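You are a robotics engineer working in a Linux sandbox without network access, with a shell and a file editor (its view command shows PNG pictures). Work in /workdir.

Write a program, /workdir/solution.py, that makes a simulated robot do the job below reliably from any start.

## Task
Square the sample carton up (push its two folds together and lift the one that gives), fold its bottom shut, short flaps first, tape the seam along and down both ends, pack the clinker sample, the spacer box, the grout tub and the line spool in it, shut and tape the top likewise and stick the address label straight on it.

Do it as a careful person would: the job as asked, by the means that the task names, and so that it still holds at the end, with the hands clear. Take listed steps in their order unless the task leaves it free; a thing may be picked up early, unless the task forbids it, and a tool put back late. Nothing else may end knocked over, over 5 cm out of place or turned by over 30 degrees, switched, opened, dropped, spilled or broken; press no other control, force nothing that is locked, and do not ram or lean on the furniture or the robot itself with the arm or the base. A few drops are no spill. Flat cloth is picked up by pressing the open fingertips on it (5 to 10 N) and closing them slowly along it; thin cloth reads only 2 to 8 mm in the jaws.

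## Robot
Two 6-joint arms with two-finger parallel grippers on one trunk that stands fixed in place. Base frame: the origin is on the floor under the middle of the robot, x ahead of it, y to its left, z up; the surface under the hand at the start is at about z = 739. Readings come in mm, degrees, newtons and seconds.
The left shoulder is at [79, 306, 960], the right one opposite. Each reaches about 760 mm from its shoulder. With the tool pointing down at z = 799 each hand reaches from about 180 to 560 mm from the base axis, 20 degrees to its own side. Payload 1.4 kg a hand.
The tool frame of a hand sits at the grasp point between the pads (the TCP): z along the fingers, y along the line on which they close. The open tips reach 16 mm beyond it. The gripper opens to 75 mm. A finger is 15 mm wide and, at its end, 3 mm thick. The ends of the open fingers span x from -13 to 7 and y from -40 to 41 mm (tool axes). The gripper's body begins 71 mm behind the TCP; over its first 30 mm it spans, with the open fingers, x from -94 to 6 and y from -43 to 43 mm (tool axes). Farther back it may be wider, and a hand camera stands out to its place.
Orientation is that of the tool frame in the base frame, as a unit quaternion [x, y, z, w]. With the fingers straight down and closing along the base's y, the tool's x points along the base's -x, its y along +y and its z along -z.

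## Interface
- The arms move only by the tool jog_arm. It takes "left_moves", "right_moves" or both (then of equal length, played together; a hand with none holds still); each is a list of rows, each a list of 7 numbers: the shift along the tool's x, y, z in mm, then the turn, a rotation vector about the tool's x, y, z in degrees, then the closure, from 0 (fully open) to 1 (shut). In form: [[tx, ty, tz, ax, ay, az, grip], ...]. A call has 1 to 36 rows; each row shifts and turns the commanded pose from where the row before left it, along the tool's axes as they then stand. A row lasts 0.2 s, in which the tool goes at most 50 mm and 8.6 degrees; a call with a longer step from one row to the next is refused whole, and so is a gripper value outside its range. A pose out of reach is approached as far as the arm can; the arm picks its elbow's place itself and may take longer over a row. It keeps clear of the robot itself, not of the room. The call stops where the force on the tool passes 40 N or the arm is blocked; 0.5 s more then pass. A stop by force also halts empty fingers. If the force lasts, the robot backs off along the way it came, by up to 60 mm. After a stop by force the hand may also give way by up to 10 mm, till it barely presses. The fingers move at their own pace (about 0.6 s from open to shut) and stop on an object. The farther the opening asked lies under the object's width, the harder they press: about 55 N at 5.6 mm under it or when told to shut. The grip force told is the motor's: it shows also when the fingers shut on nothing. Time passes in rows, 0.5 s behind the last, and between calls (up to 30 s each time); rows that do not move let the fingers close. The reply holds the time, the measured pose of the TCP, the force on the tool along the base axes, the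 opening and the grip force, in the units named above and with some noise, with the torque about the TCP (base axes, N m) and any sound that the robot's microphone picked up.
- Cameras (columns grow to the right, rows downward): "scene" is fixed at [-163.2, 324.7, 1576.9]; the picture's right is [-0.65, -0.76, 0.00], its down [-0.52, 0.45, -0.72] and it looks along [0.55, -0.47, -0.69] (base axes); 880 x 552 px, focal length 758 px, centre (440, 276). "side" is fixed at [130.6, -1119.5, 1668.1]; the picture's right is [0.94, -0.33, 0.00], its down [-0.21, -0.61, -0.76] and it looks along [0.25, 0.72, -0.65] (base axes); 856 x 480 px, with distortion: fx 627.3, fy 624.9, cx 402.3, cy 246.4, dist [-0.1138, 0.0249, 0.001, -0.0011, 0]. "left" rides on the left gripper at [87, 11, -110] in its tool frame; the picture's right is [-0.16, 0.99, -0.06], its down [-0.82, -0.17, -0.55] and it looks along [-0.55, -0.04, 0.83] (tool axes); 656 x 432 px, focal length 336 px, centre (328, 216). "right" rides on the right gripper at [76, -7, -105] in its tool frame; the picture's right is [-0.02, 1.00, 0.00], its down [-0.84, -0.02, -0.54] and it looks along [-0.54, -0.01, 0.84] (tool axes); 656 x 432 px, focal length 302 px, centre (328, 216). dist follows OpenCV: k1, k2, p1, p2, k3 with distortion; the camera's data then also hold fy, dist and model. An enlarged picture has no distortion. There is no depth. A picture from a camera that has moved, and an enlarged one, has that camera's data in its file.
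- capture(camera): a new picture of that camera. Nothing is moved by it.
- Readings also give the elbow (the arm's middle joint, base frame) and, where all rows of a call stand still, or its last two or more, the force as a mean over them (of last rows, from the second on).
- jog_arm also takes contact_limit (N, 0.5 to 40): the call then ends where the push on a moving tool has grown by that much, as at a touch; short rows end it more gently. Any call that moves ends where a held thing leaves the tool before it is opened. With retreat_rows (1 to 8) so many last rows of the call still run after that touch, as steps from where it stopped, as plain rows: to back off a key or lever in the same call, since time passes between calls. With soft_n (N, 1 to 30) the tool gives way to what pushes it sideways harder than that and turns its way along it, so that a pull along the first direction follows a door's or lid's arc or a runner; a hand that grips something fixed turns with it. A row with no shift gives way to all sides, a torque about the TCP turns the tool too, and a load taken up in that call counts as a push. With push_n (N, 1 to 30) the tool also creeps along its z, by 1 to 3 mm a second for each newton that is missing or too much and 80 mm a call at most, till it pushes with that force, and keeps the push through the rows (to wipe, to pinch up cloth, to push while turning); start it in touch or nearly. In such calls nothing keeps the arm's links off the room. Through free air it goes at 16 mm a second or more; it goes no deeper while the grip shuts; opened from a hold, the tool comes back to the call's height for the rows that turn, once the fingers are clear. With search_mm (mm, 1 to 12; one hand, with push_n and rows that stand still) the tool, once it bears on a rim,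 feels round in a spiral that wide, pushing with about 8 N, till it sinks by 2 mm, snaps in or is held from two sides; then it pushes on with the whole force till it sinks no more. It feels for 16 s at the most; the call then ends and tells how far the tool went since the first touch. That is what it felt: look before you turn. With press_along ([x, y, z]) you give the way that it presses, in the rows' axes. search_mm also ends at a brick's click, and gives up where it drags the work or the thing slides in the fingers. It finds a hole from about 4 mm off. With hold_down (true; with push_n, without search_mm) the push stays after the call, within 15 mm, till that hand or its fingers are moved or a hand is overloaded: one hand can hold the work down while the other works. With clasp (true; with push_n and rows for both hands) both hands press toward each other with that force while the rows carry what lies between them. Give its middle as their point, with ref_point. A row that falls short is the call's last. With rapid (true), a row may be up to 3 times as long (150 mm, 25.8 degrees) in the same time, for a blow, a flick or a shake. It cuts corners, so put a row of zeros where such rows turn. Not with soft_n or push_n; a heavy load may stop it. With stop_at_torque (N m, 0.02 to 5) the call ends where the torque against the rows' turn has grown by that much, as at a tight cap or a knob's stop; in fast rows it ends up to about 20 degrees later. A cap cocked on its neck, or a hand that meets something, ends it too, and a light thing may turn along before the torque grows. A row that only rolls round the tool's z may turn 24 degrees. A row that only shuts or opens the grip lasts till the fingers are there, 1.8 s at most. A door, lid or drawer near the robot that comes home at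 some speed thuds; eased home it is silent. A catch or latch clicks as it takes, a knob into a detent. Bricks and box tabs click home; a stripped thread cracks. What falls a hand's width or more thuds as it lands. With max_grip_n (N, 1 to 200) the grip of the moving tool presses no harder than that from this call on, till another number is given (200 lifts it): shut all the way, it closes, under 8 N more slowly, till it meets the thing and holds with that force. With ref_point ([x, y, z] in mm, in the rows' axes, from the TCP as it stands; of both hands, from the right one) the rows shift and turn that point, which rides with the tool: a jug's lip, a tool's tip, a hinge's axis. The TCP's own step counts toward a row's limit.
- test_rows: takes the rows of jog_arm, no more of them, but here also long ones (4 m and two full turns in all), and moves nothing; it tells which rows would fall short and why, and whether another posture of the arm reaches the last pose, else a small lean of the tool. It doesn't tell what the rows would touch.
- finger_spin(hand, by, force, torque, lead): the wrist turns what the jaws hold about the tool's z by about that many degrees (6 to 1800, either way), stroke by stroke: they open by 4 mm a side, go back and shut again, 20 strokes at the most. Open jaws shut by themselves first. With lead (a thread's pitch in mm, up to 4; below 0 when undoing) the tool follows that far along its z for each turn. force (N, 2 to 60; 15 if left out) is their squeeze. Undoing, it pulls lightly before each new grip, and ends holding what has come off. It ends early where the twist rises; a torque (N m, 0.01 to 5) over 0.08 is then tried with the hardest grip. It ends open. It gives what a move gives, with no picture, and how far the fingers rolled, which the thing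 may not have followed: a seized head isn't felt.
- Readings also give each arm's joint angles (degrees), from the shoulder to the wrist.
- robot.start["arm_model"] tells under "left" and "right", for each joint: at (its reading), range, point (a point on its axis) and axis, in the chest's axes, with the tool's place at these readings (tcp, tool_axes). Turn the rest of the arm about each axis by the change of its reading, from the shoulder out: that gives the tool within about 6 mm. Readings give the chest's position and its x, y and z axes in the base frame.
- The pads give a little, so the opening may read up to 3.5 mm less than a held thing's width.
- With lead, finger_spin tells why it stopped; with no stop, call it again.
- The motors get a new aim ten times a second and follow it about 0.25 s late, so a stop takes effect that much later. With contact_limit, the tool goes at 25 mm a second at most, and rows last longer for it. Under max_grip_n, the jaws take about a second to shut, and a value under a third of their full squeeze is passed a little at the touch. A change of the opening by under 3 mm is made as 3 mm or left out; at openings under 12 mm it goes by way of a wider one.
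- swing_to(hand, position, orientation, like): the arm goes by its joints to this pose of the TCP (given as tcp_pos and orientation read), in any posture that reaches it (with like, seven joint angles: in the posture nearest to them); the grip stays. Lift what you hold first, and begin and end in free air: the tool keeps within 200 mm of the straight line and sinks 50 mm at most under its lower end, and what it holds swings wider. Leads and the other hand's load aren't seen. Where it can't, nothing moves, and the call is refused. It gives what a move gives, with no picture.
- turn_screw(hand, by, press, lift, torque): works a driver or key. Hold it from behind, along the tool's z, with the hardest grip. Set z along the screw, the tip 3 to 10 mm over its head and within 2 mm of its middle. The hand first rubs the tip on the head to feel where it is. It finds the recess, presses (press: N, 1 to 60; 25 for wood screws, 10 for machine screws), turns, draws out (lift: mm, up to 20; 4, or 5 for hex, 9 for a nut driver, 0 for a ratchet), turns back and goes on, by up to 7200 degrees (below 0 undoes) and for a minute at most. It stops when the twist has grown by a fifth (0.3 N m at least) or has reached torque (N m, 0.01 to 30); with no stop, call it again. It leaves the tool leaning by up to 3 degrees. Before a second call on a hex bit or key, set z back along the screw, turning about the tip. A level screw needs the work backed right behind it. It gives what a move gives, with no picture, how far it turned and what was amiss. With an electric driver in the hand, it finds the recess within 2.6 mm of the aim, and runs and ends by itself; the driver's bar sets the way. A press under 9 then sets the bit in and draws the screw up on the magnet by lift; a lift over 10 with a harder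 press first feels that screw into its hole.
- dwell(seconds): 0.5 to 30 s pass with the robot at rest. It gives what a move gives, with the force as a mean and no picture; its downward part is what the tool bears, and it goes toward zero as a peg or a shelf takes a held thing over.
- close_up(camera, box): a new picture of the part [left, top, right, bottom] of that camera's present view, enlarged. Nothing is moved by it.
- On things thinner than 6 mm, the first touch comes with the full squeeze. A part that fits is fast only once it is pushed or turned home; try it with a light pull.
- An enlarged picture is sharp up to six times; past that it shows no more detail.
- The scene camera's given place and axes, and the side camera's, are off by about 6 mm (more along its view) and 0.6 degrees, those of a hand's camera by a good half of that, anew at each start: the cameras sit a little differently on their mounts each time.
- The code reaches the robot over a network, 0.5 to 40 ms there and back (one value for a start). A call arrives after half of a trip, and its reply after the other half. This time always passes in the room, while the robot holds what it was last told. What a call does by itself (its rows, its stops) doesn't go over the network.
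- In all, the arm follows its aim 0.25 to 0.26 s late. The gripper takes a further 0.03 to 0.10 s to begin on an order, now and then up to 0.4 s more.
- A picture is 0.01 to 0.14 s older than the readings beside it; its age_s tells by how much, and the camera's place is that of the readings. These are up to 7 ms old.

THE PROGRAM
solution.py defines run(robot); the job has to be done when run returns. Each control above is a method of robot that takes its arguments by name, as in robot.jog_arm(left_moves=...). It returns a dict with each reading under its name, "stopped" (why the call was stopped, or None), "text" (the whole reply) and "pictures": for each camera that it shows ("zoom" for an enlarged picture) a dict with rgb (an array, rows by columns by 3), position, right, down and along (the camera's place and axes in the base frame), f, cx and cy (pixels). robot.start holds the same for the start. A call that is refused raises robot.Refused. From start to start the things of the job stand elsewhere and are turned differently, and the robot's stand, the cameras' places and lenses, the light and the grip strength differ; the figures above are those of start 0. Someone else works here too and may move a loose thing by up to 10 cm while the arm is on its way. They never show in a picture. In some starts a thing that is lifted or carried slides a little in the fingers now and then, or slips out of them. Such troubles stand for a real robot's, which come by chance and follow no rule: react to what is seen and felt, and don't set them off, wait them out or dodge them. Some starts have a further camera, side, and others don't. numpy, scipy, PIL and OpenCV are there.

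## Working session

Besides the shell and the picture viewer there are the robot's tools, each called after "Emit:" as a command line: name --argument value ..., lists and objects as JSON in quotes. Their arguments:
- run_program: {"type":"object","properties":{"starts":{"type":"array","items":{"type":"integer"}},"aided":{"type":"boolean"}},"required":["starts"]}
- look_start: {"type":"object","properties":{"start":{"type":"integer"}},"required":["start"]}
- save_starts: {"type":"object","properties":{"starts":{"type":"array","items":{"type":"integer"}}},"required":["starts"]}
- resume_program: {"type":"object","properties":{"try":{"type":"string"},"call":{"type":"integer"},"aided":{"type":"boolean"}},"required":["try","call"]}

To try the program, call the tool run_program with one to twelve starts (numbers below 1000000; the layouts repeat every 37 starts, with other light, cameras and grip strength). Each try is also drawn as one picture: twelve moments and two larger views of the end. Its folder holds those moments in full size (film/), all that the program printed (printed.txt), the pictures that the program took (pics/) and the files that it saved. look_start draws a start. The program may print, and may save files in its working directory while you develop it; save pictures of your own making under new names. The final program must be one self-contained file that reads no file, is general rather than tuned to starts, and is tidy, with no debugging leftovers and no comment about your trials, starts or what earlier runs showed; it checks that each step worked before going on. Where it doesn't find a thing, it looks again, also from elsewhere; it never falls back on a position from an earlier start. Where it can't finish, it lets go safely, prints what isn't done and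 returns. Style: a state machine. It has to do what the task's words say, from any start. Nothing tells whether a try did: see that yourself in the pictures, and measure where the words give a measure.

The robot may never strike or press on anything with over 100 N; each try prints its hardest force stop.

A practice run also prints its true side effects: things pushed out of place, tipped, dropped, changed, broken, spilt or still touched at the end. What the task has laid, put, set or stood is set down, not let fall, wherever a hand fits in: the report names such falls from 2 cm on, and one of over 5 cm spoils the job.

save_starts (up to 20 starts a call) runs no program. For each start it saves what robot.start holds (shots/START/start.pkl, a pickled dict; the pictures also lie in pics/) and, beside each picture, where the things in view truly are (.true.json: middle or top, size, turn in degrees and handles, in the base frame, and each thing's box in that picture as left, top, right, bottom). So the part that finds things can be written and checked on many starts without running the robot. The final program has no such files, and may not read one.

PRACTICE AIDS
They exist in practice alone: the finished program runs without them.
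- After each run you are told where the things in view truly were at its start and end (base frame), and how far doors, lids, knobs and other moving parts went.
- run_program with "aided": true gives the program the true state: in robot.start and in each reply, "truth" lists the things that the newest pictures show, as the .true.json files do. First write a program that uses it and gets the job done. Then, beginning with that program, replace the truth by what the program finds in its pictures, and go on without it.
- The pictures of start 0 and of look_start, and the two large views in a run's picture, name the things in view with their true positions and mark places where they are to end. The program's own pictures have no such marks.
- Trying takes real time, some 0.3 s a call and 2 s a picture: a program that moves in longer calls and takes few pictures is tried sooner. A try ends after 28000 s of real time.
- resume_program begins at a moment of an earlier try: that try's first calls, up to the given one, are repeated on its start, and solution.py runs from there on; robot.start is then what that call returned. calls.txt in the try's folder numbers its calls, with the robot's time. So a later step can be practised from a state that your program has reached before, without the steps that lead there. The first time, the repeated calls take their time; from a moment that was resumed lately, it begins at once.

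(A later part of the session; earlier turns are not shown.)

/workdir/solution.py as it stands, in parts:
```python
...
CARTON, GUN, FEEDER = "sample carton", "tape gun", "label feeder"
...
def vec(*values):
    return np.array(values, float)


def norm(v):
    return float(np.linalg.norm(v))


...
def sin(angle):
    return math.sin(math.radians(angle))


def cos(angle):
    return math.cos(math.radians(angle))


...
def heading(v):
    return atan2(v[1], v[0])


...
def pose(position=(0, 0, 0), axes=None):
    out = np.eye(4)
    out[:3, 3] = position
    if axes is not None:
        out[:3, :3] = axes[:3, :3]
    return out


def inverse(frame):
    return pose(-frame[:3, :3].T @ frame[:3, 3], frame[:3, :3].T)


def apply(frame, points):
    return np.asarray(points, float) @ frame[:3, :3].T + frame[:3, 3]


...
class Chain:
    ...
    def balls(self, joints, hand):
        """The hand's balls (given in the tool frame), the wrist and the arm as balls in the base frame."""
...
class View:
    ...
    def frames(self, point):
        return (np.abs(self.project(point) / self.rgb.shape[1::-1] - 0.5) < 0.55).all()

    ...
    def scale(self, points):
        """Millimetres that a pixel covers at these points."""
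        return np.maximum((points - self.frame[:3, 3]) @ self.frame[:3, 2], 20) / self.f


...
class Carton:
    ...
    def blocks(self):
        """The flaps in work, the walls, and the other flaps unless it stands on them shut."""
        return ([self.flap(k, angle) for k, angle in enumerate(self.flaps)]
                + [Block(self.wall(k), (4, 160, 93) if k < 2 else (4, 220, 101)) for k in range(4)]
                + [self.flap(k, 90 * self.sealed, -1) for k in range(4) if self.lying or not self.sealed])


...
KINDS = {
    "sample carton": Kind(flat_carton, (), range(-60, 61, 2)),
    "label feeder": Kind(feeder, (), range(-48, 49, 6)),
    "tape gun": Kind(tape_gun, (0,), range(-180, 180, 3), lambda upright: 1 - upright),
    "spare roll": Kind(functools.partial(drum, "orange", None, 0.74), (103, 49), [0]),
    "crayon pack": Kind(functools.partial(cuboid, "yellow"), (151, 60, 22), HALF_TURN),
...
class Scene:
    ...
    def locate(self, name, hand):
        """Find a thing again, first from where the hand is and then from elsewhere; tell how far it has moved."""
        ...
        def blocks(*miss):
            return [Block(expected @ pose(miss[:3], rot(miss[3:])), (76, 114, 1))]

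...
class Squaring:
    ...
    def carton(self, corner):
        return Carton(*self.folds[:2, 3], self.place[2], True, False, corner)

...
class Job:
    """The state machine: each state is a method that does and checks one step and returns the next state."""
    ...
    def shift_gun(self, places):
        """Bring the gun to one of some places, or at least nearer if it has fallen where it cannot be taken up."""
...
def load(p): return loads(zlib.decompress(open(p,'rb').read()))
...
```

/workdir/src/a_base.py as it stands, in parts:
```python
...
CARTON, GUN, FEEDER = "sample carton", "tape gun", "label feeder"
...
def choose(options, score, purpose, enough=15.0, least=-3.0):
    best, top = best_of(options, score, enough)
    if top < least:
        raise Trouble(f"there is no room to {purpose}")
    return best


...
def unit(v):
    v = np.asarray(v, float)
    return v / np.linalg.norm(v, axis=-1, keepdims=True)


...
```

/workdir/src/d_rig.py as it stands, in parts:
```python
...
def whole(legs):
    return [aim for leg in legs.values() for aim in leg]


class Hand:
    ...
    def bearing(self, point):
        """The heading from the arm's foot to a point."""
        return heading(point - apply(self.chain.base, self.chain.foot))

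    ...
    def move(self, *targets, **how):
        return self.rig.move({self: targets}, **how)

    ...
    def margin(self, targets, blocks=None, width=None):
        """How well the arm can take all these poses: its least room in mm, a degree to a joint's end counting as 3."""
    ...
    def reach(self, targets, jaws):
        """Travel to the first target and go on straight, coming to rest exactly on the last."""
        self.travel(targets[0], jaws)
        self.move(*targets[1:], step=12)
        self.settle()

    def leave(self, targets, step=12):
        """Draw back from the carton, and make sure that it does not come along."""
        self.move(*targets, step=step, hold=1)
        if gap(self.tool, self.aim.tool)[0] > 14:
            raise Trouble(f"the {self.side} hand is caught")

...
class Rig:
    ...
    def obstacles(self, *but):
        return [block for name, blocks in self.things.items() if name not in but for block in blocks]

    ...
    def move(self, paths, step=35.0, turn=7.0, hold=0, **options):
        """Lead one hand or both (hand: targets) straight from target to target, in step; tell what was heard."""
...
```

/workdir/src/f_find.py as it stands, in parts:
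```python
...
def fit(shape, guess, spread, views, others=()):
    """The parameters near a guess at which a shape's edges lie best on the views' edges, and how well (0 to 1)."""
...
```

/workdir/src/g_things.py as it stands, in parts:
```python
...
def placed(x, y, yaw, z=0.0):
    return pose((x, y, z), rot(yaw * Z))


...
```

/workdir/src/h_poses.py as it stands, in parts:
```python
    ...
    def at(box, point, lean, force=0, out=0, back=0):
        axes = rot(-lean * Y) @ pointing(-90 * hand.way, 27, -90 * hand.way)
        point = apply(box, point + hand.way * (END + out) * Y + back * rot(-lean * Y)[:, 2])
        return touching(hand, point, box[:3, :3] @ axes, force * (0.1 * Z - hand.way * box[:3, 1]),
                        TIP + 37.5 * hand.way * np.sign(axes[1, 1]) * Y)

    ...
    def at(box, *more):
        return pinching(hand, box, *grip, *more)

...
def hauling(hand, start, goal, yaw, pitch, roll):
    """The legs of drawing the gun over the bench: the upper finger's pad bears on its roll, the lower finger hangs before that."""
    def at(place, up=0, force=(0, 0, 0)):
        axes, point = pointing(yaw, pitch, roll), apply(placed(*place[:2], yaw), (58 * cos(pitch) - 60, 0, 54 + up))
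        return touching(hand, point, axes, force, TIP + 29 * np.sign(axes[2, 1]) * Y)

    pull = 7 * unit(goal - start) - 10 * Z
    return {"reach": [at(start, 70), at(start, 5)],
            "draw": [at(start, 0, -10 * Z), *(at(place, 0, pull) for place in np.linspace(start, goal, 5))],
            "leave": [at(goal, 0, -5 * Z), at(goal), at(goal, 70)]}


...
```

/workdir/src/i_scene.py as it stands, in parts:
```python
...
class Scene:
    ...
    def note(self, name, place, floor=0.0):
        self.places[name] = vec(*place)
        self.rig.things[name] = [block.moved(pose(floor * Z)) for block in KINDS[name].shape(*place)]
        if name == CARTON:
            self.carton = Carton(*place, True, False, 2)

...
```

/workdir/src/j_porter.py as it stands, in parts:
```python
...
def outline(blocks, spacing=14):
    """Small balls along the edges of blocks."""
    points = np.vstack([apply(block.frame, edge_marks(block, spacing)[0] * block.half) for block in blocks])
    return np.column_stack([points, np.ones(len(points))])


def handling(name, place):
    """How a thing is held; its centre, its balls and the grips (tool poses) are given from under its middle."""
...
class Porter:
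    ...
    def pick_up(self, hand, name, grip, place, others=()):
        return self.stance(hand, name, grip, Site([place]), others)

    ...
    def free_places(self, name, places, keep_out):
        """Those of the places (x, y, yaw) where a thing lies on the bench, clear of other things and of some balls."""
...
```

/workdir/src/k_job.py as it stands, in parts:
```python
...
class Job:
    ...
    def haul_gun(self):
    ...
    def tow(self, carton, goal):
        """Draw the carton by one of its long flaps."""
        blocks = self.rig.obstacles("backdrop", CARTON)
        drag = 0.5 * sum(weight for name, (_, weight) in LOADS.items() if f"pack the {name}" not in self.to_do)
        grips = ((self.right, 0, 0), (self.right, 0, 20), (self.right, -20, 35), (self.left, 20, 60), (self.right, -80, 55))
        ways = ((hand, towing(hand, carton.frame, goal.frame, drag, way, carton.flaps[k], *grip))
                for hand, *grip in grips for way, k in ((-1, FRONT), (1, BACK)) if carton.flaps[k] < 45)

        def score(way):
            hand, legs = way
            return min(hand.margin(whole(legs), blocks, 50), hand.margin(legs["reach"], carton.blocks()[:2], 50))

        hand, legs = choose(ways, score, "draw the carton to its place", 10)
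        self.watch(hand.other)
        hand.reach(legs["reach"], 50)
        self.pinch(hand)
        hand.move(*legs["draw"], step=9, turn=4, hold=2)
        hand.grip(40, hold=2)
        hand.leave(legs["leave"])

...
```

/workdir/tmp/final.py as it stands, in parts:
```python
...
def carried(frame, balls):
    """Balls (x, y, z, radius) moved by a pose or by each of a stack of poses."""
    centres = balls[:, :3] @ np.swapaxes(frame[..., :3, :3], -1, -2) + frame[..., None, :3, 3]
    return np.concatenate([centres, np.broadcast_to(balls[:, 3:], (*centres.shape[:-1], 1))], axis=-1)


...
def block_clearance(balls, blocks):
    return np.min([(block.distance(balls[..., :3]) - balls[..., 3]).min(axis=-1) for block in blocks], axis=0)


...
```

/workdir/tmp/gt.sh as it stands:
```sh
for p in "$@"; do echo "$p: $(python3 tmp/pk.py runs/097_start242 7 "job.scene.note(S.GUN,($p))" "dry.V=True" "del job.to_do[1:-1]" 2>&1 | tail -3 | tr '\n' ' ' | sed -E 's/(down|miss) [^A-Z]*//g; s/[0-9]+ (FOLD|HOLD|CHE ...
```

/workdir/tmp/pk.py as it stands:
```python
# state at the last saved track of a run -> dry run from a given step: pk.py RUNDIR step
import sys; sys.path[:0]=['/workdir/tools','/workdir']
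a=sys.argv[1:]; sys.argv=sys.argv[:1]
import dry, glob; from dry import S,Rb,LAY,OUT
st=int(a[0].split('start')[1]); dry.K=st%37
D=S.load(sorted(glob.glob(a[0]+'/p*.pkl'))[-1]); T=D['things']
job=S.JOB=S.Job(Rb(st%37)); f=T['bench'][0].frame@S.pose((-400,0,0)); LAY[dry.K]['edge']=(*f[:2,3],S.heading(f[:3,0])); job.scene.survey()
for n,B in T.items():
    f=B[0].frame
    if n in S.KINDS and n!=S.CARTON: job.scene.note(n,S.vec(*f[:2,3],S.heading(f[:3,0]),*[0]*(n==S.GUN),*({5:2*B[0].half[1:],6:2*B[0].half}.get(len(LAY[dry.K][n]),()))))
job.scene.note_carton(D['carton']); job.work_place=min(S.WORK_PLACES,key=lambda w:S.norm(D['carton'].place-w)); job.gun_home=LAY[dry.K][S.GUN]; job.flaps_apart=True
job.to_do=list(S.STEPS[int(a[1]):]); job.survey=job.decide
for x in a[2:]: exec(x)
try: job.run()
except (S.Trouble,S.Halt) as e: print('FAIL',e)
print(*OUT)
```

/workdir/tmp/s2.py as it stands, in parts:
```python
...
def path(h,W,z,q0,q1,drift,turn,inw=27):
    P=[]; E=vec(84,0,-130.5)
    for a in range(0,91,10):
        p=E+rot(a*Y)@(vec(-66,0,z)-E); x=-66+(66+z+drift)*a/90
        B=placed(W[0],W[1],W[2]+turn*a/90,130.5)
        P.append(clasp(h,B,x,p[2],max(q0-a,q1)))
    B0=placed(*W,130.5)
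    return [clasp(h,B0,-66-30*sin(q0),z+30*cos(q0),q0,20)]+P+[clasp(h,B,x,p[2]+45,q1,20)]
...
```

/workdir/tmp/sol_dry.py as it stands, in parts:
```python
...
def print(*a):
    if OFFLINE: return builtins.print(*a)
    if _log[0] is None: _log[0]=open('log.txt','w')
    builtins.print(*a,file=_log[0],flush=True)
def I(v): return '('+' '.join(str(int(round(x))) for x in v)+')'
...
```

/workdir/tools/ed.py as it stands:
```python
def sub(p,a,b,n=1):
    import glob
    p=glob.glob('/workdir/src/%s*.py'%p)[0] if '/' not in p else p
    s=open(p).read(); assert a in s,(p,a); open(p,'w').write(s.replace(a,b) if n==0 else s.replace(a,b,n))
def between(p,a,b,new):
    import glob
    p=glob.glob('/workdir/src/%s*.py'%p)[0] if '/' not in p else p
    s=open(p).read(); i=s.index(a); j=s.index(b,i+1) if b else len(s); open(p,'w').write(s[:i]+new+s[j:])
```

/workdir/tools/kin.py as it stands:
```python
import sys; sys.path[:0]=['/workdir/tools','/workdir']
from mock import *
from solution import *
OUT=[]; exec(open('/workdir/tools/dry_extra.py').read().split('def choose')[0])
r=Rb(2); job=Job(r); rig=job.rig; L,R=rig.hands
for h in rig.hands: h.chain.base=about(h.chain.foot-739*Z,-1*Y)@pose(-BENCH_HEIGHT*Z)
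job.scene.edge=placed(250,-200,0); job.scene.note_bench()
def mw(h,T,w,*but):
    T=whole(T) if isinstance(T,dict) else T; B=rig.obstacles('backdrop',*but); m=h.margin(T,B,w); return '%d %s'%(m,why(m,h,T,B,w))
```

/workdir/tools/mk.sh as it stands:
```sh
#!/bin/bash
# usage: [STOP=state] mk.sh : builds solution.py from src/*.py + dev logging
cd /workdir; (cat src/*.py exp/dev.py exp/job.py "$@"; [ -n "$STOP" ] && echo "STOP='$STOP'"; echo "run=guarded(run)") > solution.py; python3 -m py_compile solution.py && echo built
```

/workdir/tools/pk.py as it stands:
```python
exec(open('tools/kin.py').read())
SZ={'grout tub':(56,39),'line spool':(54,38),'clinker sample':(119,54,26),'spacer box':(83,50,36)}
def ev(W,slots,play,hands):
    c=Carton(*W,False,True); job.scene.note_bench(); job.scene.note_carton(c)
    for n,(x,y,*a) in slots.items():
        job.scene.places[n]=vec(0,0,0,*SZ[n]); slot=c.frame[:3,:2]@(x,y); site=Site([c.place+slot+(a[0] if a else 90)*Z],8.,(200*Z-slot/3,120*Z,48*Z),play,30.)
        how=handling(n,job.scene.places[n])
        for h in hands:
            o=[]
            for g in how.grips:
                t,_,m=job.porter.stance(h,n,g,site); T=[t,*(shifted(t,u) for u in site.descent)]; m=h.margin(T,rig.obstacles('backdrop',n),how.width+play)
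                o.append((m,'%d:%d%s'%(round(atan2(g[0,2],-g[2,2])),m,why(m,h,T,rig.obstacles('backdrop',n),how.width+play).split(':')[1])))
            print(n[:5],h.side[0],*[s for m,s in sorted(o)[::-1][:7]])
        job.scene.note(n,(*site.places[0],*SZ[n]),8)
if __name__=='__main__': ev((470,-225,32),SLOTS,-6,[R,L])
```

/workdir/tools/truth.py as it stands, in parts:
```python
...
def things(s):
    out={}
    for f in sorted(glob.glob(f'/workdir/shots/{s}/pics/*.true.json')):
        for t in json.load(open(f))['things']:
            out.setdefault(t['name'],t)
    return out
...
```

```bash
cd /workdir && cat > tmp/e.py <<'EOF'
exec(open('tools/ed.py').read())
between('k_', '    def haul_gun(', '    # ---- states', '''    def haul_gun(self):
        hand, here = self.right, self.scene.places[GUN][:3]
        how, others = handling(GUN, here), self.rig.obstacles("bench", "backdrop", GUN)

        def suits(place):
            way = np.vstack([carried(placed(*stage), how.balls) for stage in np.linspace(here, place, 8)[2:]])
            rooms = (self.porter.pick_up(hand, GUN, grip, place + 25 * X)[2] for grip in how.grips)
            return block_clearance(way, others) > 5 and any(room > 8 for room in rooms)

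        shifts = itertools.product(range(-300, 0, 30), range(-180, 181, 30), [0])
        goals = filter(suits, self.porter.free_places(GUN, here + sorted(shifts, key=norm), outline(others)))
        ways = ((hauling(hand, here, goal, hand.bearing(here), pitch, roll), goal)
                for goal in itertools.islice(goals, 4) for pitch in (40, 45, 50, 56) for roll in (90, -90))
        legs, goal = choose(ways, lambda way: hand.margin(whole(way[0]), others, 58), "draw the tape gun nearer", 5)
        hand.reach(legs["reach"], 58)
        hand.move(*legs["draw"], step=8, hold=2)
        print('  hauled', I(here), I(goal), I(hand.force))
        self.scene.note(GUN, (*goal, 0))
        hand.leave(legs["leave"])

''')
EOF
python3 tmp/e.py; STOP=tip_over tools/mk.sh; python3 tmp/pk.py runs/099_start246 2 "dry.V=True" "del job.to_do[1:-1]" 2>&1 | tail -5 | sed -E 's/(down|miss) [^A-Z]*//g' | cut -c1-600;  python3 tmp/pk.py runs/095_start191 2 "dry.V=True" "del job.to_do[1:-1]" 2>&1 | tail -5 | sed -E 's/(down|miss) [^A-Z]*//g' | cut -c1-600
```

```text
built
0 READY_GUN   hauled (751 -480 78) (571 -480 78) (0 0 0) 7 READY_GUN R:gun/20   READY_GUN 22 FOLD_SHORT 22 FOLD_LONG 46 HOLD_SHUT 55 TAPE R:gun/0   CHECK_TAPE 109 TIDY R:gun/0   TIDY The carton is packed, taped and labelled.
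0 READY_GUN   hauled (639 -607 91) (519 -547 91) (0 0 0) 6 READY_GUN R:gun/20   READY_GUN 21 FOLD_SHORT 21 FOLD_LONG 45 HOLD_SHUT 54 TAPE R:gun/5   CHECK_TAPE 107 TIDY R:gun/10   TIDY The carton is packed, taped and labelled.
```

Emit:
run_program --starts '[246,191]'

```text
start 246: the program ran to its end; ended at 893 s after 729 calls; force stops 0; side effects: none; picture: runs/100_start246/film.png
truly, at the start (base frame, mm): clinker sample middle [445.0, -102.0, 759.0], turned -145.0 degrees; sample carton inside top [441.0, -297.0, 831.0], turned -76.0 degrees; spacer box middle [577.0, -12.0, 764.0], turned -16.0 degrees; grout tub middle [637.0, 54.0, 767.0], turned 133.0 degrees; line spool middle [471.0, 38.0, 764.0], turned -10.0 degrees; address label middle [689.0, -52.0, 822.0], turned -90.0 degrees; sample carton left bottom flap middle [392.0, -279.0, 756.0], turned to 0.0 degrees (shut 90.0, open 0.0); sample carton front bottom flap middle [395.0, -309.0, 749.0], turned to 0.0 degrees (shut 90.0, open 0.0); sample carton left wall middle [476.0, -257.0, 756.0], turned to 2.0 degrees (shut 90.0, open 0.0); sample carton back bottom flap middle [434.0, -464.0, 758.0], turned to 0.0 degrees (shut 90.0, open 0.0); sample carton left top flap middle [561.0, -236.0, 756.0], turned to 0.0 degrees (shut 90.0, open 0.0); sample carton front top flap middle [572.0, -264.0, 749.0], turned to 0.0 degrees (shut 90.0, open 0.0); sample carton right bottom flap middle [446.0, -492.0, 752.0], turned to -0.0 degrees (shut 90.0, open 0.0); sample carton back wall middle [523.0, -441.0, 758.0], turned to 178.0 degrees (shut 90.0, open 0.0); sample carton right wall middle [530.0, -471.0, 752.0], turned to 2.0 degrees (shut 90.0, open 0.0); sample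 carton back top flap middle [611.0, -419.0, 758.0], turned to 0.0 degrees (shut 90.0, open 0.0)
truly, at the end (base frame, mm): sample carton middle [419.0, -241.0, 879.0], turned -55.0 degrees; clinker sample middle [433.0, 130.0, 759.0], turned -120.0 degrees; sample carton inside top [486.0, -194.0, 923.0], turned -55.0 degrees; spacer box middle [577.0, -12.0, 764.0], turned -16.0 degrees; grout tub middle [637.0, 54.0, 767.0], turned 133.0 degrees; line spool middle [471.0, 38.0, 764.0], turned -10.0 degrees; address label middle [689.0, -52.0, 822.0], turned -90.0 degrees; sample carton front bottom flap middle [453.0, -217.0, 929.0], turned to 90.2 degrees (shut 90.0, open 0.0); sample carton right bottom flap middle [524.0, -251.0, 925.0], turned to 90.0 degrees (shut 90.0, open 0.0); sample carton left bottom flap middle [445.0, -132.0, 925.0], turned to 90.0 degrees (shut 90.0, open 0.0); sample carton back bottom flap middle [516.0, -165.0, 929.0], turned to 90.3 degrees (shut 90.0, open 0.0); sample carton front top flap middle [420.0, -240.0, 787.0], turned to 1.8 degrees (shut 90.0, open 0.0); sample carton right wall middle [549.0, -283.0, 879.0], turned to 92.3 degrees (shut 90.0, open 0.0); sample carton left wall middle [421.0, -99.0, 879.0], turned to 92.3 degrees (shut 90.0, open 0.0); sample carton back wall middle [550.0, -142.0, 879.0], turned to 87.7 degrees (shut 90.0, open 0.0); sample carton right top flap middle [548.0, -283.0, 791.0], turned to 0.0 degrees (shut 90.0, open 0.0)
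truly, parts that move: sample carton left bottom flap turns from 90 (shut) to 0 (open) degrees: 0 at the start, -0.7 to 128.5 on the way, 90 at the end; sample carton front bottom flap turns from 90 (shut) to 0 (open) degrees: 0 at the start, -21.2 to 90.3 on the way, 90.2 at the end; sample carton left wall turns from 90 (shut) to 0 (open) degrees: 2 at the start, 2 to 135 on the way, 92.3 at the end; sample carton back bottom flap turns from 90 (shut) to 0 (open) degrees: 0 at the start, -20.8 to 90.3 on the way, 90.3 at the end; sample carton left top flap turns from 90 (shut) to 0 (open) degrees: 0 at the start, 0 to 0 on the way, 0 at the end; sample carton front top flap turns from 90 (shut) to 0 (open) degrees: 0 at the start, 0 to 2.7 on the way, 1.8 at the end; sample carton right bottom flap turns from 90 (shut) to 0 (open) degrees: -0 at the start, -0 to 126.4 on the way, 90 at the end; sample carton back wall turns from 90 (shut) to 0 (open) degrees: 178 at the start, 45 to 178 on the way, 87.7 at the end

start 191: the program ran to its end; ended at 965 s after 824 calls; force stops 0; side effects: none; picture: runs/100_start191/film.png
truly, at the start (base frame, mm): sample carton middle [454.0, -256.0, 735.0], turned -83.0 degrees; clinker sample middle [338.0, 4.0, 746.0], turned -62.0 degrees; sample carton inside top [410.0, -261.0, 817.0], turned -83.0 degrees; spacer box middle [475.0, 82.0, 751.0], turned 93.0 degrees; grout tub middle [513.0, -91.0, 753.0], turned -160.0 degrees; line spool middle [425.0, 188.0, 750.0], turned -156.0 degrees; address label middle [591.0, -38.0, 808.0], turned -94.0 degrees; sample carton left bottom flap middle [364.0, -236.0, 742.0], turned to 0.0 degrees (shut 90.0, open 0.0); sample carton front bottom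 flap middle [364.0, -267.0, 735.0], turned to 0.0 degrees (shut 90.0, open 0.0); sample carton back bottom flap middle [383.0, -425.0, 744.0], turned to 0.0 degrees (shut 90.0, open 0.0); sample carton left wall middle [451.0, -226.0, 742.0], turned to 2.0 degrees (shut 90.0, open 0.0); sample carton back wall middle [473.0, -415.0, 744.0], turned to 178.0 degrees (shut 90.0, open 0.0); sample carton left top flap middle [537.0, -215.0, 742.0], turned to 0.0 degrees (shut 90.0, open 0.0); sample carton front top flap middle [545.0, -245.0, 735.0], turned to 0.0 degrees (shut 90.0, open 0.0); sample carton back top flap middle [564.0, -404.0, 744.0], turned to 0.0 degrees (shut 90.0, open 0.0); crayon pack middle [557.0, 170.0, 744.0], turned -36.0 degrees
truly, at the end (base frame, mm): sample carton middle [399.0, -269.0, 865.0], turned -58.0 degrees; clinker sample middle [338.0, 4.0, 746.0], turned -62.0 degrees; sample carton inside top [469.0, -225.0, 909.0], turned -58.0 degrees; spacer box middle [475.0, 82.0, 751.0], turned 93.0 degrees; grout tub middle [398.0, 51.0, 753.0], turned 167.0 degrees; line spool middle [425.0, 188.0, 750.0], turned -156.0 degrees; address label middle [591.0, -38.0, 808.0], turned -94.0 degrees; sample carton front bottom flap middle [434.0, -247.0, 915.0], turned to 90.2 degrees (shut 90.0, open 0.0); sample carton right bottom flap middle [504.0, -284.0, 911.0], turned to 90.0 degrees (shut 90.0, open 0.0); sample carton left bottom flap middle [430.0, -162.0, 911.0], turned to 90.0 degrees (shut 90.0, open 0.0); sample carton back bottom flap middle [500.0, -199.0, 915.0], turned to 90.3 degrees (shut 90.0, open 0.0); sample carton front top flap middle [400.0, -268.0, 773.0], turned to 1.5 degrees (shut 90.0, open 0.0); sample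 carton right wall middle [527.0, -317.0, 865.0], turned to 91.9 degrees (shut 90.0, open 0.0); sample carton left wall middle [408.0, -128.0, 865.0], turned to 91.9 degrees (shut 90.0, open 0.0); sample carton back wall middle [535.0, -177.0, 865.0], turned to 88.1 degrees (shut 90.0, open 0.0); sample carton left top flap middle [408.0, -129.0, 777.0], turned to 1.2 degrees (shut 90.0, open 0.0)
truly, parts that move: sample carton left bottom flap turns from 90 (shut) to 0 (open) degrees: 0 at the start, 0 to 127.1 on the way, 90 at the end; sample carton front bottom flap turns from 90 (shut) to 0 (open) degrees: 0 at the start, -21.8 to 90.3 on the way, 90.2 at the end; sample carton back bottom flap turns from 90 (shut) to 0 (open) degrees: 0 at the start, -20.1 to 90.3 on the way, 90.3 at the end; sample carton left wall turns from 90 (shut) to 0 (open) degrees: 2 at the start, 2 to 135 on the way, 91.9 at the end; sample carton back wall turns from 90 (shut) to 0 (open) degrees: 178 at the start, 45 to 178 on the way, 88.1 at the end; sample carton left top flap turns from 90 (shut) to 0 (open) degrees: 0 at the start, 0 to 9.8 on the way, 1.2 at the end; sample carton front top flap turns from 90 (shut) to 0 (open) degrees: 0 at the start, -2.1 to 2.1 on the way, 1.5 at the end; sample carton back top flap turns from 90 (shut) to 0 (open) degrees: 0 at the start, -5.7 to 1.4 on the way, -0.2 at the end
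```

```bash
cd /workdir; grep -hE 'Trouble|hauled|find tape' runs/100_*/log.txt | cut -c1-150
```

```text
  211 find tape gun (514 -594 -16) q0.59 err (0 0 0)
  246 find tape gun (470 -672 -16) q0.60 err (0 0 0)
  480 find tape gun (469 -672 -16) q0.62 err (0 0 0)
  509 find tape gun (440 -673 13) q0.61 err (0 0 0)
  701 find tape gun (440 -673 13) q0.71 err (0 0 0)
  407 find tape gun (591 -662 -19) q0.62 err (0 0 0)
  436 find tape gun (502 -633 21) q0.59 err (0 0 0)
  620 find tape gun (502 -633 21) q0.64 err (0 0 0)
```

```bash
cd /workdir && cat > exp/haul.py <<'EOF'

# dev: haul the gun with various pitches and put it back
def _dec(self,old=Job.decide):
    if self.scene.places[GUN][3]: return self.lay_gun
    return self.haul_test if self.to_do[0].startswith('haul') else self.tidy
Job.decide=_dec
def _sv(self,old=Job.survey):
    self.to_do[1:]=['haul 45','put back 1','haul 56','put back 2','haul 50','put the tape gun back']; out=old(self); self.scene.rig.things[CARTON]=self.scene.carton.blocks(); return out
Job.survey=_sv
def haul_test(self):
    pitch=int(self.to_do[0][-2:]); del self.to_do[0]; hand=self.right; others=self.rig.obstacles("bench", "backdrop", GUN)
    if pitch==50:
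        here=self.scene.places[GUN][:3]
        self.shift_gun(self.porter.free_places(GUN,vec(*here[:2],0)+sorted(itertools.product(range(-90,61,30),range(-120,121,30),(40,55,70,-90,-110)),key=lambda s:norm(s[:2])),outline(others)))
    here=self.scene.places[GUN][:3]; b=hand.bearing(here)
    goals=[here+d*vec(-cos(b+a),-sin(b+a),0) for d in (90,60,40) for a in (0,25,-25,45,-45)]
    goal=next(g for g in goals if block_clearance(carried(placed(*g),handling(GUN,here).balls[:8]),others)>0 and apply(inverse(self.scene.edge),(*g[:2],0))[0]>90)
    legs=choose((hauling(hand,here,goal,b,pitch,roll) for roll in (90,-90)),lambda l:hand.margin(whole(l),others,58),'haul',5)
    hand.reach(legs["reach"],58)
    for a in legs['draw']: hand.move(a,step=8,hold=1); print('  hauling',I((hand.tool-a.tool)[:3,3]),I(hand.force))
    print('  hauled',pitch,I(here),I(goal)); self.scene.note(GUN,(*goal,0)); hand.leave(legs["leave"]); self.scene.locate(GUN,hand)
    return self.decide
Job.haul_test=haul_test
EOF
tools/mk.sh exp/haul.py; python3 -u tools/dry.py -v 24 31 20 36 2>&1 | sed -E 's/(down|miss) [^A-Z]*//g; s/hauling \([^)]*\) \([^)]*\)//g' | tr -s ' ' | cut -c1-500
```

```text
built
24 n98 5s W1 0 SURVEY
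 
 
 
 
 
 
 hauled 45 (586 -653 -19) (497 -639 -19)
10 TIDY
R:gun/0
 
25 TIDY
[haul 3 r#7/11:fing-carton]
 
 
 
 
 
 
 hauled 56 (586 -653 -19) (497 -639 -19)
35 TIDY
R:gun/0
 
50 TIDY
R:gun/0
 
[haul 3 r#5/11:fing-carton]
 
 
 
 
 
 
 hauled 50 (526 -623 40) (438 -639 40)
76 TIDY
R:gun/10
 
92 TIDY
The carton is packed, taped and labelled.
31 n98 5s W1 0 SURVEY
 
 
 
 
 
 
 hauled 45 (552 -722 -27) (483 -663 -27)
10 TIDY
R:gun/0
 
25 TIDY
[haul 2 r#7/11:fing-carton]
 
 
 
 
 
 
 hauled 56 (552 -722 -27) (483 -663 -27)
35 TIDY
R:gun/0
 
50 TIDY
R:gun/0
 
[haul 4 r#4/11:fing-carton]
 
 
 
 
 
 
 hauled 50 (462 -662 40) (372 -666 40)
76 TIDY
R:gun/10
 
92 TIDY
The carton is packed, taped and labelled.
20 n98 5s W1 0 SURVEY
 
 
 
 
 
 
 hauled 45 (565 -676 -6) (476 -689 -6)
10 TIDY
R:gun/0
 
25 TIDY
[haul 1 r#2/11:fing-carton]
 
 
 
 
 
 
 hauled 56 (565 -676 -6) (476 -689 -6)
35 TIDY
R:gun/0
 
50 TIDY
R:gun/15
 
[haul 4 r#5/11:fing-carton]
 
 
 
 
 
 
 hauled 50 (505 -676 40) (415 -683 40)
76 TIDY
R:gun/15
 
92 TIDY
The carton is packed, taped and labelled.
36 n98 7s W0 0 SURVEY
 
 
 
 
 
 
 hauled 45 (586 -598 -42) (508 -553 -42)
10 TIDY
[5]
R:gun/0
 
25 TIDY
 
 
 
 
 
 
 hauled 56 (586 -608 -34) (509 -562 -34)
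35 TIDY
R:gun/0
 
50 TIDY
R:gun/0
 
 
 
 
 
 
 
 hauled 50 (496 -568 40) (407 -558 40)
76 TIDY
R:gun/0
 
92 TIDY
The carton is packed, taped and labelled.
```

Emit:
run_program --starts '[258,242]'

```text
start 258: the program ran to its end; ended at 404 s after 395 calls; force stops 0; side effects: none; picture: runs/101_start258/film.png
truly, at the start (base frame, mm): sample carton middle [454.0, -229.0, 736.0], turned -87.0 degrees; clinker sample middle [391.0, 38.0, 746.0], turned -137.0 degrees; sample carton inside top [409.0, -232.0, 818.0], turned -87.0 degrees; spacer box middle [485.0, 0.0, 751.0], turned -88.0 degrees; grout tub middle [397.0, 191.0, 752.0], turned 133.0 degrees; line spool middle [513.0, 118.0, 753.0], turned 117.0 degrees; address label middle [609.0, 68.0, 809.0], turned -99.0 degrees; sample carton left bottom flap middle [365.0, -204.0, 743.0], turned to 0.0 degrees (shut 90.0, open 0.0); sample carton front bottom flap middle [363.0, -234.0, 736.0], turned to 0.0 degrees (shut 90.0, open 0.0); sample carton left wall middle [452.0, -199.0, 743.0], turned to 2.0 degrees (shut 90.0, open 0.0); sample carton back bottom flap middle [372.0, -394.0, 746.0], turned to 0.0 degrees (shut 90.0, open 0.0); crayon pack middle [551.0, 246.0, 746.0], turned 14.0 degrees; sample carton left top flap middle [539.0, -194.0, 743.0], turned to 0.0 degrees (shut 90.0, open 0.0); sample carton back wall middle [463.0, -389.0, 746.0], turned to 178.0 degrees (shut 90.0, open 0.0); sample carton front top flap middle [545.0, -224.0, 736.0], turned to 0.0 degrees (shut 90.0, open 0.0); sample carton back top flap middle [554.0, -383.0, 746.0], turned to 0.0 degrees (shut 90.0, open 0.0)
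truly, at the end (base frame, mm): sample carton middle [456.0, -227.0, 736.0], turned -88.0 degrees; clinker sample middle [391.0, 38.0, 746.0], turned -137.0 degrees; sample carton inside top [411.0, -229.0, 818.0], turned -88.0 degrees; spacer box middle [485.0, 0.0, 751.0], turned -88.0 degrees; grout tub middle [397.0, 191.0, 752.0], turned 133.0 degrees; line spool middle [513.0, 118.0, 753.0], turned 117.0 degrees; address label middle [609.0, 68.0, 809.0], turned -99.0 degrees; sample carton right bottom flap middle [376.0, -421.0, 739.0], turned to -0.0 degrees (shut 90.0, open 0.0); sample carton back bottom flap middle [371.0, -391.0, 746.0], turned to 0.0 degrees (shut 90.0, open 0.0); sample carton right wall middle [463.0, -418.0, 739.0], turned to 2.0 degrees (shut 90.0, open 0.0); sample carton back wall middle [462.0, -387.0, 746.0], turned to 178.0 degrees (shut 90.0, open 0.0); sample carton front bottom flap middle [364.0, -231.0, 736.0], turned to 0.0 degrees (shut 90.0, open 0.0); crayon pack middle [551.0, 246.0, 746.0], turned 14.0 degrees; sample carton left bottom flap middle [367.0, -201.0, 743.0], turned to 0.0 degrees (shut 90.0, open 0.0); sample carton back top flap middle [553.0, -384.0, 746.0], turned to 0.0 degrees (shut 90.0, open 0.0); red tape gun middle [541.0, -637.0, 763.0], turned 41.0 degrees
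truly, parts that move: sample carton left bottom flap turns from 90 (shut) to 0 (open) degrees: 0 at the start, 0 to 0 on the way, 0 at the end; sample carton front bottom flap turns from 90 (shut) to 0 (open) degrees: 0 at the start, 0 to 0 on the way, 0 at the end; sample carton left wall turns from 90 (shut) to 0 (open) degrees: 2 at the start, 2 to 2 on the way, 2 at the end; sample carton back bottom flap turns from 90 (shut) to 0 (open) degrees: 0 at the start, 0 to 0 on the way, 0 at the end; sample carton left top flap turns from 90 (shut) to 0 (open) degrees: 0 at the start, 0 to 0 on the way, 0 at the end; sample carton back wall turns from 90 (shut) to 0 (open) degrees: 178 at the start, 178 to 178 on the way, 178 at the end; sample carton front top flap turns from 90 (shut) to 0 (open) degrees: 0 at the start, 0 to 0 on the way, -0 at the end; sample carton back top flap turns from 90 (shut) to 0 (open) degrees: 0 at the start, 0 to 0 on the way, 0 at the end

start 242: the program ran to its end; ended at 384 s after 393 calls; force stops 0; side effects: none; picture: runs/101_start242/film.png
truly, at the start (base frame, mm): sample carton middle [494.0, -340.0, 737.0], turned -84.0 degrees; clinker sample middle [533.0, -98.0, 748.0], turned 117.0 degrees; sample carton inside top [450.0, -345.0, 819.0], turned -84.0 degrees; spacer box middle [458.0, 55.0, 753.0], turned 26.0 degrees; grout tub middle [445.0, -95.0, 756.0], turned -5.0 degrees; line spool middle [564.0, 17.0, 753.0], turned -73.0 degrees; address label middle [683.0, -12.0, 811.0], turned -97.0 degrees; sample carton left bottom flap middle [404.0, -319.0, 744.0], turned to 0.0 degrees (shut 90.0, open 0.0); sample carton front bottom flap middle [403.0, -349.0, 737.0], turned to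 0.0 degrees (shut 90.0, open 0.0); sample carton left wall middle [491.0, -310.0, 744.0], turned to 2.0 degrees (shut 90.0, open 0.0); sample carton back bottom flap middle [419.0, -508.0, 747.0], turned to 0.0 degrees (shut 90.0, open 0.0); sample carton left top flap middle [578.0, -301.0, 744.0], turned to 0.0 degrees (shut 90.0, open 0.0); sample carton front top flap middle [585.0, -331.0, 737.0], turned to 0.0 degrees (shut 90.0, open 0.0); sample carton back wall middle [510.0, -499.0, 747.0], turned to 178.0 degrees (shut 90.0, open 0.0)
truly, at the end (base frame, mm): sample carton middle [503.0, -336.0, 737.0], turned -89.0 degrees; clinker sample middle [533.0, -98.0, 748.0], turned 117.0 degrees; sample carton inside top [458.0, -337.0, 819.0], turned -89.0 degrees; spacer box middle [458.0, 55.0, 753.0], turned 26.0 degrees; grout tub middle [445.0, -95.0, 756.0], turned -5.0 degrees; line spool middle [564.0, 17.0, 753.0], turned -73.0 degrees; address label middle [683.0, -12.0, 811.0], turned -97.0 degrees; sample carton back bottom flap middle [415.0, -498.0, 747.0], turned to 0.1 degrees (shut 90.0, open 0.0); sample carton right bottom flap middle [420.0, -528.0, 740.0], turned to -0.0 degrees (shut 90.0, open 0.0); sample carton front bottom flap middle [411.0, -338.0, 737.0], turned to 0.0 degrees (shut 90.0, open 0.0); sample carton left bottom flap middle [415.0, -308.0, 744.0], turned to 0.0 degrees (shut 90.0, open 0.0); sample carton back wall middle [507.0, -496.0, 747.0], turned to 178.0 degrees (shut 90.0, open 0.0); sample carton right wall middle [507.0, -526.0, 740.0], turned to 2.0 degrees (shut 90.0, open 0.0); sample carton left wall middle [502.0, -306.0, 744.0], turned to 2.0 degrees (shut 90.0, open 0.0); red tape gun middle [531.0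, -679.0, 765.0], turned -7.0 degrees; sample carton back top flap middle [598.0, -494.0, 747.0], turned to 0.0 degrees (shut 90.0, open 0.0)
truly, parts that move: sample carton left bottom flap turns from 90 (shut) to 0 (open) degrees: 0 at the start, 0 to 0 on the way, 0 at the end; sample carton front bottom flap turns from 90 (shut) to 0 (open) degrees: 0 at the start, 0 to 0 on the way, 0 at the end; sample carton left wall turns from 90 (shut) to 0 (open) degrees: 2 at the start, 2 to 2 on the way, 2 at the end; sample carton back bottom flap turns from 90 (shut) to 0 (open) degrees: 0 at the start, 0 to 0.1 on the way, 0.1 at the end; sample carton left top flap turns from 90 (shut) to 0 (open) degrees: 0 at the start, 0 to 0 on the way, 0 at the end; sample carton front top flap turns from 90 (shut) to 0 (open) degrees: 0 at the start, 0 to 0 on the way, 0 at the end; sample carton back wall turns from 90 (shut) to 0 (open) degrees: 178 at the start, 178 to 178 on the way, 178 at the end; sample carton back top flap turns from 90 (shut) to 0 (open) degrees: 0 at the start, 0 to 0 on the way, 0 at the end
```

```bash
cd /workdir; for d in runs/101_*; do grep -hE 'Trouble|haul|find tape|Not done' $d/log.txt | sed 's/err (0 0 0)//' | cut -c1-150 | awk '/hauling/{sub(/ *hauling/,""); printf "%s", $0; next} {print}'; done
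```

```text
 (-5 2 -5) (-2 1 12) (-9 -2 -6) (4 3 12) (-13 -8 -5) (5 1 12) (-14 -9 -5) (5 1 10) (-14 -10 -5) (4 1 11) (-15 -9 -5) (4 1 10)  hauled 45 (561 -666 -7) (472 -680 -7)
  166 find tape gun (468 -689 -3) q0.64 
  175 find tape gun (468 -689 -3) q0.65 
  204 find tape gun (559 -670 -8) q0.63 
 (-5 -1 -5) (-2 1 11) (-8 -4 -7) (2 4 14) (-11 -9 -7) (3 0 9) (-13 -11 -7) (5 0 9) (-12 -11 -6) (3 0 11) (-13 -11 -6) (4 1 10)  hauled 56 (559 -670 -8) (470 -683 -8)
  230 find tape gun (470 -688 -7) q0.49 
  239 find tape gun (470 -688 4) q0.65 
  268 find tape gun (562 -670 -7) q0.61 
  277 find tape gun (562 -670 -7) q0.56 
  312 find tape gun (477 -711 35) q0.61 
 (-3 2 -5) (0 0 10) (-7 6 -9) (-2 0 14) (-6 8 -9) (4 -2 11) (-7 7 -9) (4 -3 12) (-6 8 -9) (2 -3 12) (-6 9 -9) (4 -3 10)  hauled 50 (477 -711 35) (434 -669 35)
  338 find tape gun (441 -669 37) q0.59 
  349 find tape gun (440 -668 36) q0.63 
  384 find tape gun (563 -672 -7) q0.64 
 (-6 3 -6) (-3 1 12) (-9 5 -9) (-2 0 14) (-12 7 -11) (3 -2 12) (-10 7 -10) (3 -2 12) (-10 9 -10) (3 -1 12) (-10 10 -9) (4 -3 12)  hauled 45 (559 -601 50) (481 -555 50)
  166 find tape gun (489 -552 51) q0.69 
  177 find tape gun (489 -552 52) q0.64 
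  214 find tape gun (551 -606 38) q0.62 
  223 find tape gun (551 -606 38) q0.64 
  252 find tape gun (546 -604 41) q0.67 
 (-4 1 -7) (-4 1 12) (-11 7 -11) (-2 0 14) (-8 7 -12) (5 -3 8) (-7 6 -12) (7 -5 8) (-8 6 -12) (5 -4 8) (-7 4 -11) (6 -4 8)  hauled 56 (546 -604 41) (470 -556 41)
  278 find tape gun (547 -606 40) q0.66 
  289 find tape gun (547 -606 41) q0.66 
  322 find tape gun (485 -575 40) q0.61 
 (-6 2 -6) (-3 1 11) (-9 1 -8) (1 1 13) (-10 3 -9) (4 -1 10) (-11 1 -9) (4 1 11) (-10 0 -8) (3 0 12) (-11 0 -8) (5 0 11)  hauled 50 (485 -575 40) (395 -563 40)
  348 find tape gun (404 -562 55) q0.69 
  359 find tape gun (404 -562 55) q0.61 
  386 find tape gun (553 -606 40) q0.66 
```

```bash
cd /workdir && cat > tmp/e.py <<'EOF'
exec(open('tools/ed.py').read())
sub('h_', '(58 * cos(pitch) - 60, 0, 54 + up)', '(50 * cos(pitch) - 55, 0, 52 + up)')
sub('h_', 'TIP + 29 * np.sign', 'TIP + 25 * np.sign')
sub('h_', 'pull = 7 * unit(goal - start) - 10 * Z', 'pull = 4 * unit(goal - start) - 7 * Z')
sub('h_', '''[at(start, 70), at(start, 5)],
            "draw": [at(start, 0, -10 * Z)''', '''[at(start, 70), at(start, 8)],
            "draw": [at(start, 0, -7 * Z)''')
sub('h_', '[at(goal, 0, -5 * Z), at(goal), at(goal, 70)]', '[at(goal), at(goal, 70)]')
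sub('k_', 'others, 58)', 'others, 50)')
sub('k_', 'legs["reach"], 58)', 'legs["reach"], 50)')
EOF
python3 tmp/e.py; tools/mk.sh; head -14 runs/099_start255/log.txt | cut -c1-160; grep -B6 -A4 'is caught' runs/099_start255/log.txt | cut -c1-160;  grep -B6 -A8 'did not get' runs/099_start257/log.txt | cut -c1-160; cat src/f_find.py | sed -n 1,160p | grep -n -E '^def |^class '
```

```text
built
1 SURVEY
  136 find line spool () q0.17 err (0 0 0)
  139 find line spool () q0.19 err (0 0 0)
  145 find line spool () q0.28 err (0 0 0)
  151 find line spool () q0.28 err (0 0 0)
  157 find line spool () q0.28 err (0 0 0)
  at survey>locate
Trouble in trying to find the things: the line spool is not to be seen
157 RECOVER
161 SURVEY
  296 find sample carton (391 -265 5) q0.54 err (0 0 0)
  296 find label feeder (538 -55 10) q0.73 err (0 0 0)
  296 find tape gun (447 -615 -20) q0.71 err (0 0 0)
  296 find spare roll (389 -846 0) q0.74 err (0 0 0)
  creep 0.1
  540 track (404 -273 7) W89 (0 0 0 0) q0.53 | true 
540 STAND
  576 track (459 -231 26) W89 (1 -1 2 2) q0.53 | true 
576 REALIGN
  at realign>tow>leave
Trouble in trying to shut and tape the bottom: the left hand is caught
592 RECOVER
  610 track (449 -240 31) W86 (0 -1 3 1) q0.55 | true 
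610 SPREAD
  647 track (450 -240 30) W86 (1 -3 -7 -10) q0.52 | true 
  802 track (466 -225 34) W92 (0 -3 -7 -9) q0.41 | true 
802 PACK
  813 find grout tub (292 75 0) q0.62 err (0 0 0)
  miss grout tub right (0 0) q0.73
  down 0 (1 0 1) open 22
  at pack>bring>take
Trouble in trying to pack the grout tub: the right hand did not get the grout tub
824 RECOVER
  840 track (467 -225 33) W92 (0 -3 -7 -9) q0.43 | true 
840 PACK
  849 find grout tub (313 0 0) q0.38 err (0 0 0)
  858 find grout tub (314 -1 0) q0.50 err (0 0 0)
  miss grout tub right (0 0) q0.74
  down 0 (0 0 0) open 22
  886 track (469 -228 32) W92 (0 -3 -7 -9) q0.37 | true 
13:def likeness(rgb, colour):
21:def contrasts(rgb):
27:def edge_marks(block, spacing):
40:def from_above(views, height):
51:def scan(shape, sizes, yaws, views, allowed):
92:def in_sight(view, points, blocks):
99:def edge_profiles(view, pixels, along, across, reach):
113:def fit(shape, guess, spread, views, others=()):
```

```bash
cd /workdir && sed -n 14,22p runs/099_start255/log.txt | cut -c1-100; cat > tmp/r.py <<'EOF'
import sys; sys.path[:0]=['/workdir']
from solution import *
d=load('runs/099_start255/f01.pkl'); print({k:I(v) for k,v in d['places'].items()}); print(d['edge'][:2,3],heading(d['edge'][:,0]))
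V=d['views']; k=KINDS['line spool']; m=vec(322,74,20)
near=sorted((v for v in V if v.frames(m)),key=lambda v:v.scale(m))[:6]
print(fit(k.shape,(322,74,0,52,37),(4,4,0,3,2),near,[]))
import glob
e=load(sorted(glob.glob('runs/099_start255/p*.pkl'))[0])['things']['bench'][0].frame@pose((-400,0,0)); print(e[:2,3],heading(e[:,0]))
EOF
python3 tmp/r.py; sed -n 10,92p src/f_find.py
```

```text
  296 find spare roll (389 -846 0) q0.74 err (0 0 0)
  296 find crayon pack (516 180 168) q0.62 err (0 0 0)
  296 find grout tub (398 86 0) q0.58 err (0 0 0)
  296 find spacer box (379 -77 58) q0.64 err (0 0 0)
  296 find clinker sample (301 -29 85) q0.61 err (0 0 0)
300 CLEAR
  311 find clinker sample (301 -29 85) q0.66 err (0 0 0)
  miss clinker sample left (0 0) q0.63
  down 0 (-2 0 0) open 20
{'sample carton': '(391 -265 6)', 'label feeder': '(538 -55 10)', 'tape gun': '(447 -615 -20 0)', 'spare roll': '(389 -846 0 106 49)', 'crayon pack': '(516 180 168 146 60 21)', 'grout tub': '(398 85 0 55 37)'}
[ 208. -202.] -6.000000000000001
(array([321.1,  77. ,   0. ,  49.6,  38. ]), np.float32(0.67226124))
[ 210. -198.] -6.000000000000001
}


def likeness(rgb, colour):
    """How well pixels match a named colour, from 0 to 1."""
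    hue, tolerance, *limits = COLOURS[colour]
    h, s, v = cv2.cvtColor(np.float32(rgb).reshape(-1, 1, 3) / 255, cv2.COLOR_RGB2HSV)[:, 0].T
    inside = np.min([s - limits[0], limits[1] - s, v - limits[2], limits[3] - v], axis=0)
    return (np.exp(-(wrap(h - hue) / tolerance) ** 4 / 2) * np.clip(0.5 + inside / 0.16, 0, 1)).reshape(rgb.shape[:-1])


def contrasts(rgb):
    """Colours in a space where equal steps are about equally telling."""
    mix = np.float32([[0.33, 0.33, 0.33], [1.4, -1.4, 0], [0.45, 0.45, -0.9]])
    return cv2.transform(cv2.log(np.float32(rgb).reshape(len(rgb), -1, 3) + 30), mix).reshape(rgb.shape)


def edge_marks(block, spacing):
    """Points along a block's edges, in units of its half size, and the edges' directions there."""
    if block.rounding:
        angles = np.linspace(0, 360, max(8, int(8 * block.rounding / spacing)), endpoint=False)
        return np.array([[(cos(a), sin(a), z), (-sin(a), cos(a), 0)] for z in (-1, 1) for a in angles]).swapaxes(0, 1)
    marks = []
    for axis, half in enumerate(block.half):
        count = int(2 * half / spacing)
        marks += [[np.roll(((2 * k + 1) / count - 1, *corner), axis), np.roll(X, axis)]
                  for corner in itertools.product((-1, 1), repeat=2) for k in range(count)]
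    return np.reshape(marks, (-1, 2, 3)).swapaxes(0, 1)


def from_above(views, height):
    """The bench at one height as seen from straight above: a grid of points and the views' median colour at each."""
    grid = bench_grid(height, 2)
    layers = np.full((len(views), *grid.shape), 999, np.int16)
    for layer, view in zip(layers, views):
        seen = view.shows(grid) & (view.scale(grid) < 2.4)
        layer[seen] = view.colours(grid)[seen]
    middle = np.maximum((layers < 999).sum(0) - 1, 0) // 2
    return grid, np.take_along_axis(np.sort(layers, axis=0), middle[None], 0)[0] % 999


def scan(shape, sizes, yaws, views, allowed):
    """The likeliest places (x, y, yaw) of a shape, by the outline and the colours of its top."""
    blocks = shape(0, 0, 0, *sizes)
    tops = [np.abs(block.frame[2, :3]) @ block.half + block.frame[2, 3] for block in blocks]
    blocks = [block for block, top in zip(blocks, tops) if top > max(tops) - 14]
    grid, picture = from_above(views, max(tops) - 2)
    along_x, along_y = np.gradient(cv2.GaussianBlur(contrasts(picture), (0, 0), 0.8), axis=(0, 1))
    edges = ((along_x + 1j * along_y) ** 2).sum(2) / ((along_x ** 2 + along_y ** 2).sum(2) + 0.025 ** 2)
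    edges = [cv2.GaussianBlur(np.float32(part), (0, 0), 1.5) for part in (edges.real, edges.imag)]
    outline, directions, patches = [], [], []
    for block in blocks:
        marks, along = edge_marks(block, 3)
        up = marks @ block.frame[2, :3] > 0.95
        outline.append(apply(block.frame, marks[up] * block.half))
        directions.append(along[up] @ block.frame[:2, :3].T @ (1, 1j))
        if block.colour:
            patches.append((apply(block.frame, 0.83 * marks[up] * block.half), likeness(picture, block.colour)))

    def gathered(field, points, weights, yaw):
        cells = np.rint(points @ rot(yaw * Z)[:2].T / 2).astype(int)
        reach = np.abs(cells).max()
        kernel = np.zeros((2 * reach + 1, 2 * reach + 1), np.float32)
        np.add.at(kernel, tuple((cells + reach).T), weights / len(points))
        return cv2.filter2D(np.float32(field), -1, kernel, borderType=cv2.BORDER_CONSTANT)

    scores = []
    for yaw in yaws:
        across = -(np.concatenate(directions) * complex(cos(yaw), sin(yaw))) ** 2
        score = sum(gathered(part, np.vstack(outline), weights, yaw) for part, weights in zip(edges, (across.real, across.imag)))
        for points, field in patches:
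            score *= 0.05 + gathered(field, points, 1.0, yaw)
        scores.append(score)
    best, places = np.max(scores, axis=0) * allowed(grid), []
    least = 0.6 * best.max()
    while len(places) < 3 and best.max() > least:
        cell = np.unravel_index(best.argmax(), best.shape)
        places.append((*grid[cell][:2], yaws[np.argmax([score[cell] for score in scores])]))
        best[np.linalg.norm(grid - grid[cell], axis=2) < 25] = 0
    return places


def in_sight(view, points, blocks):
```

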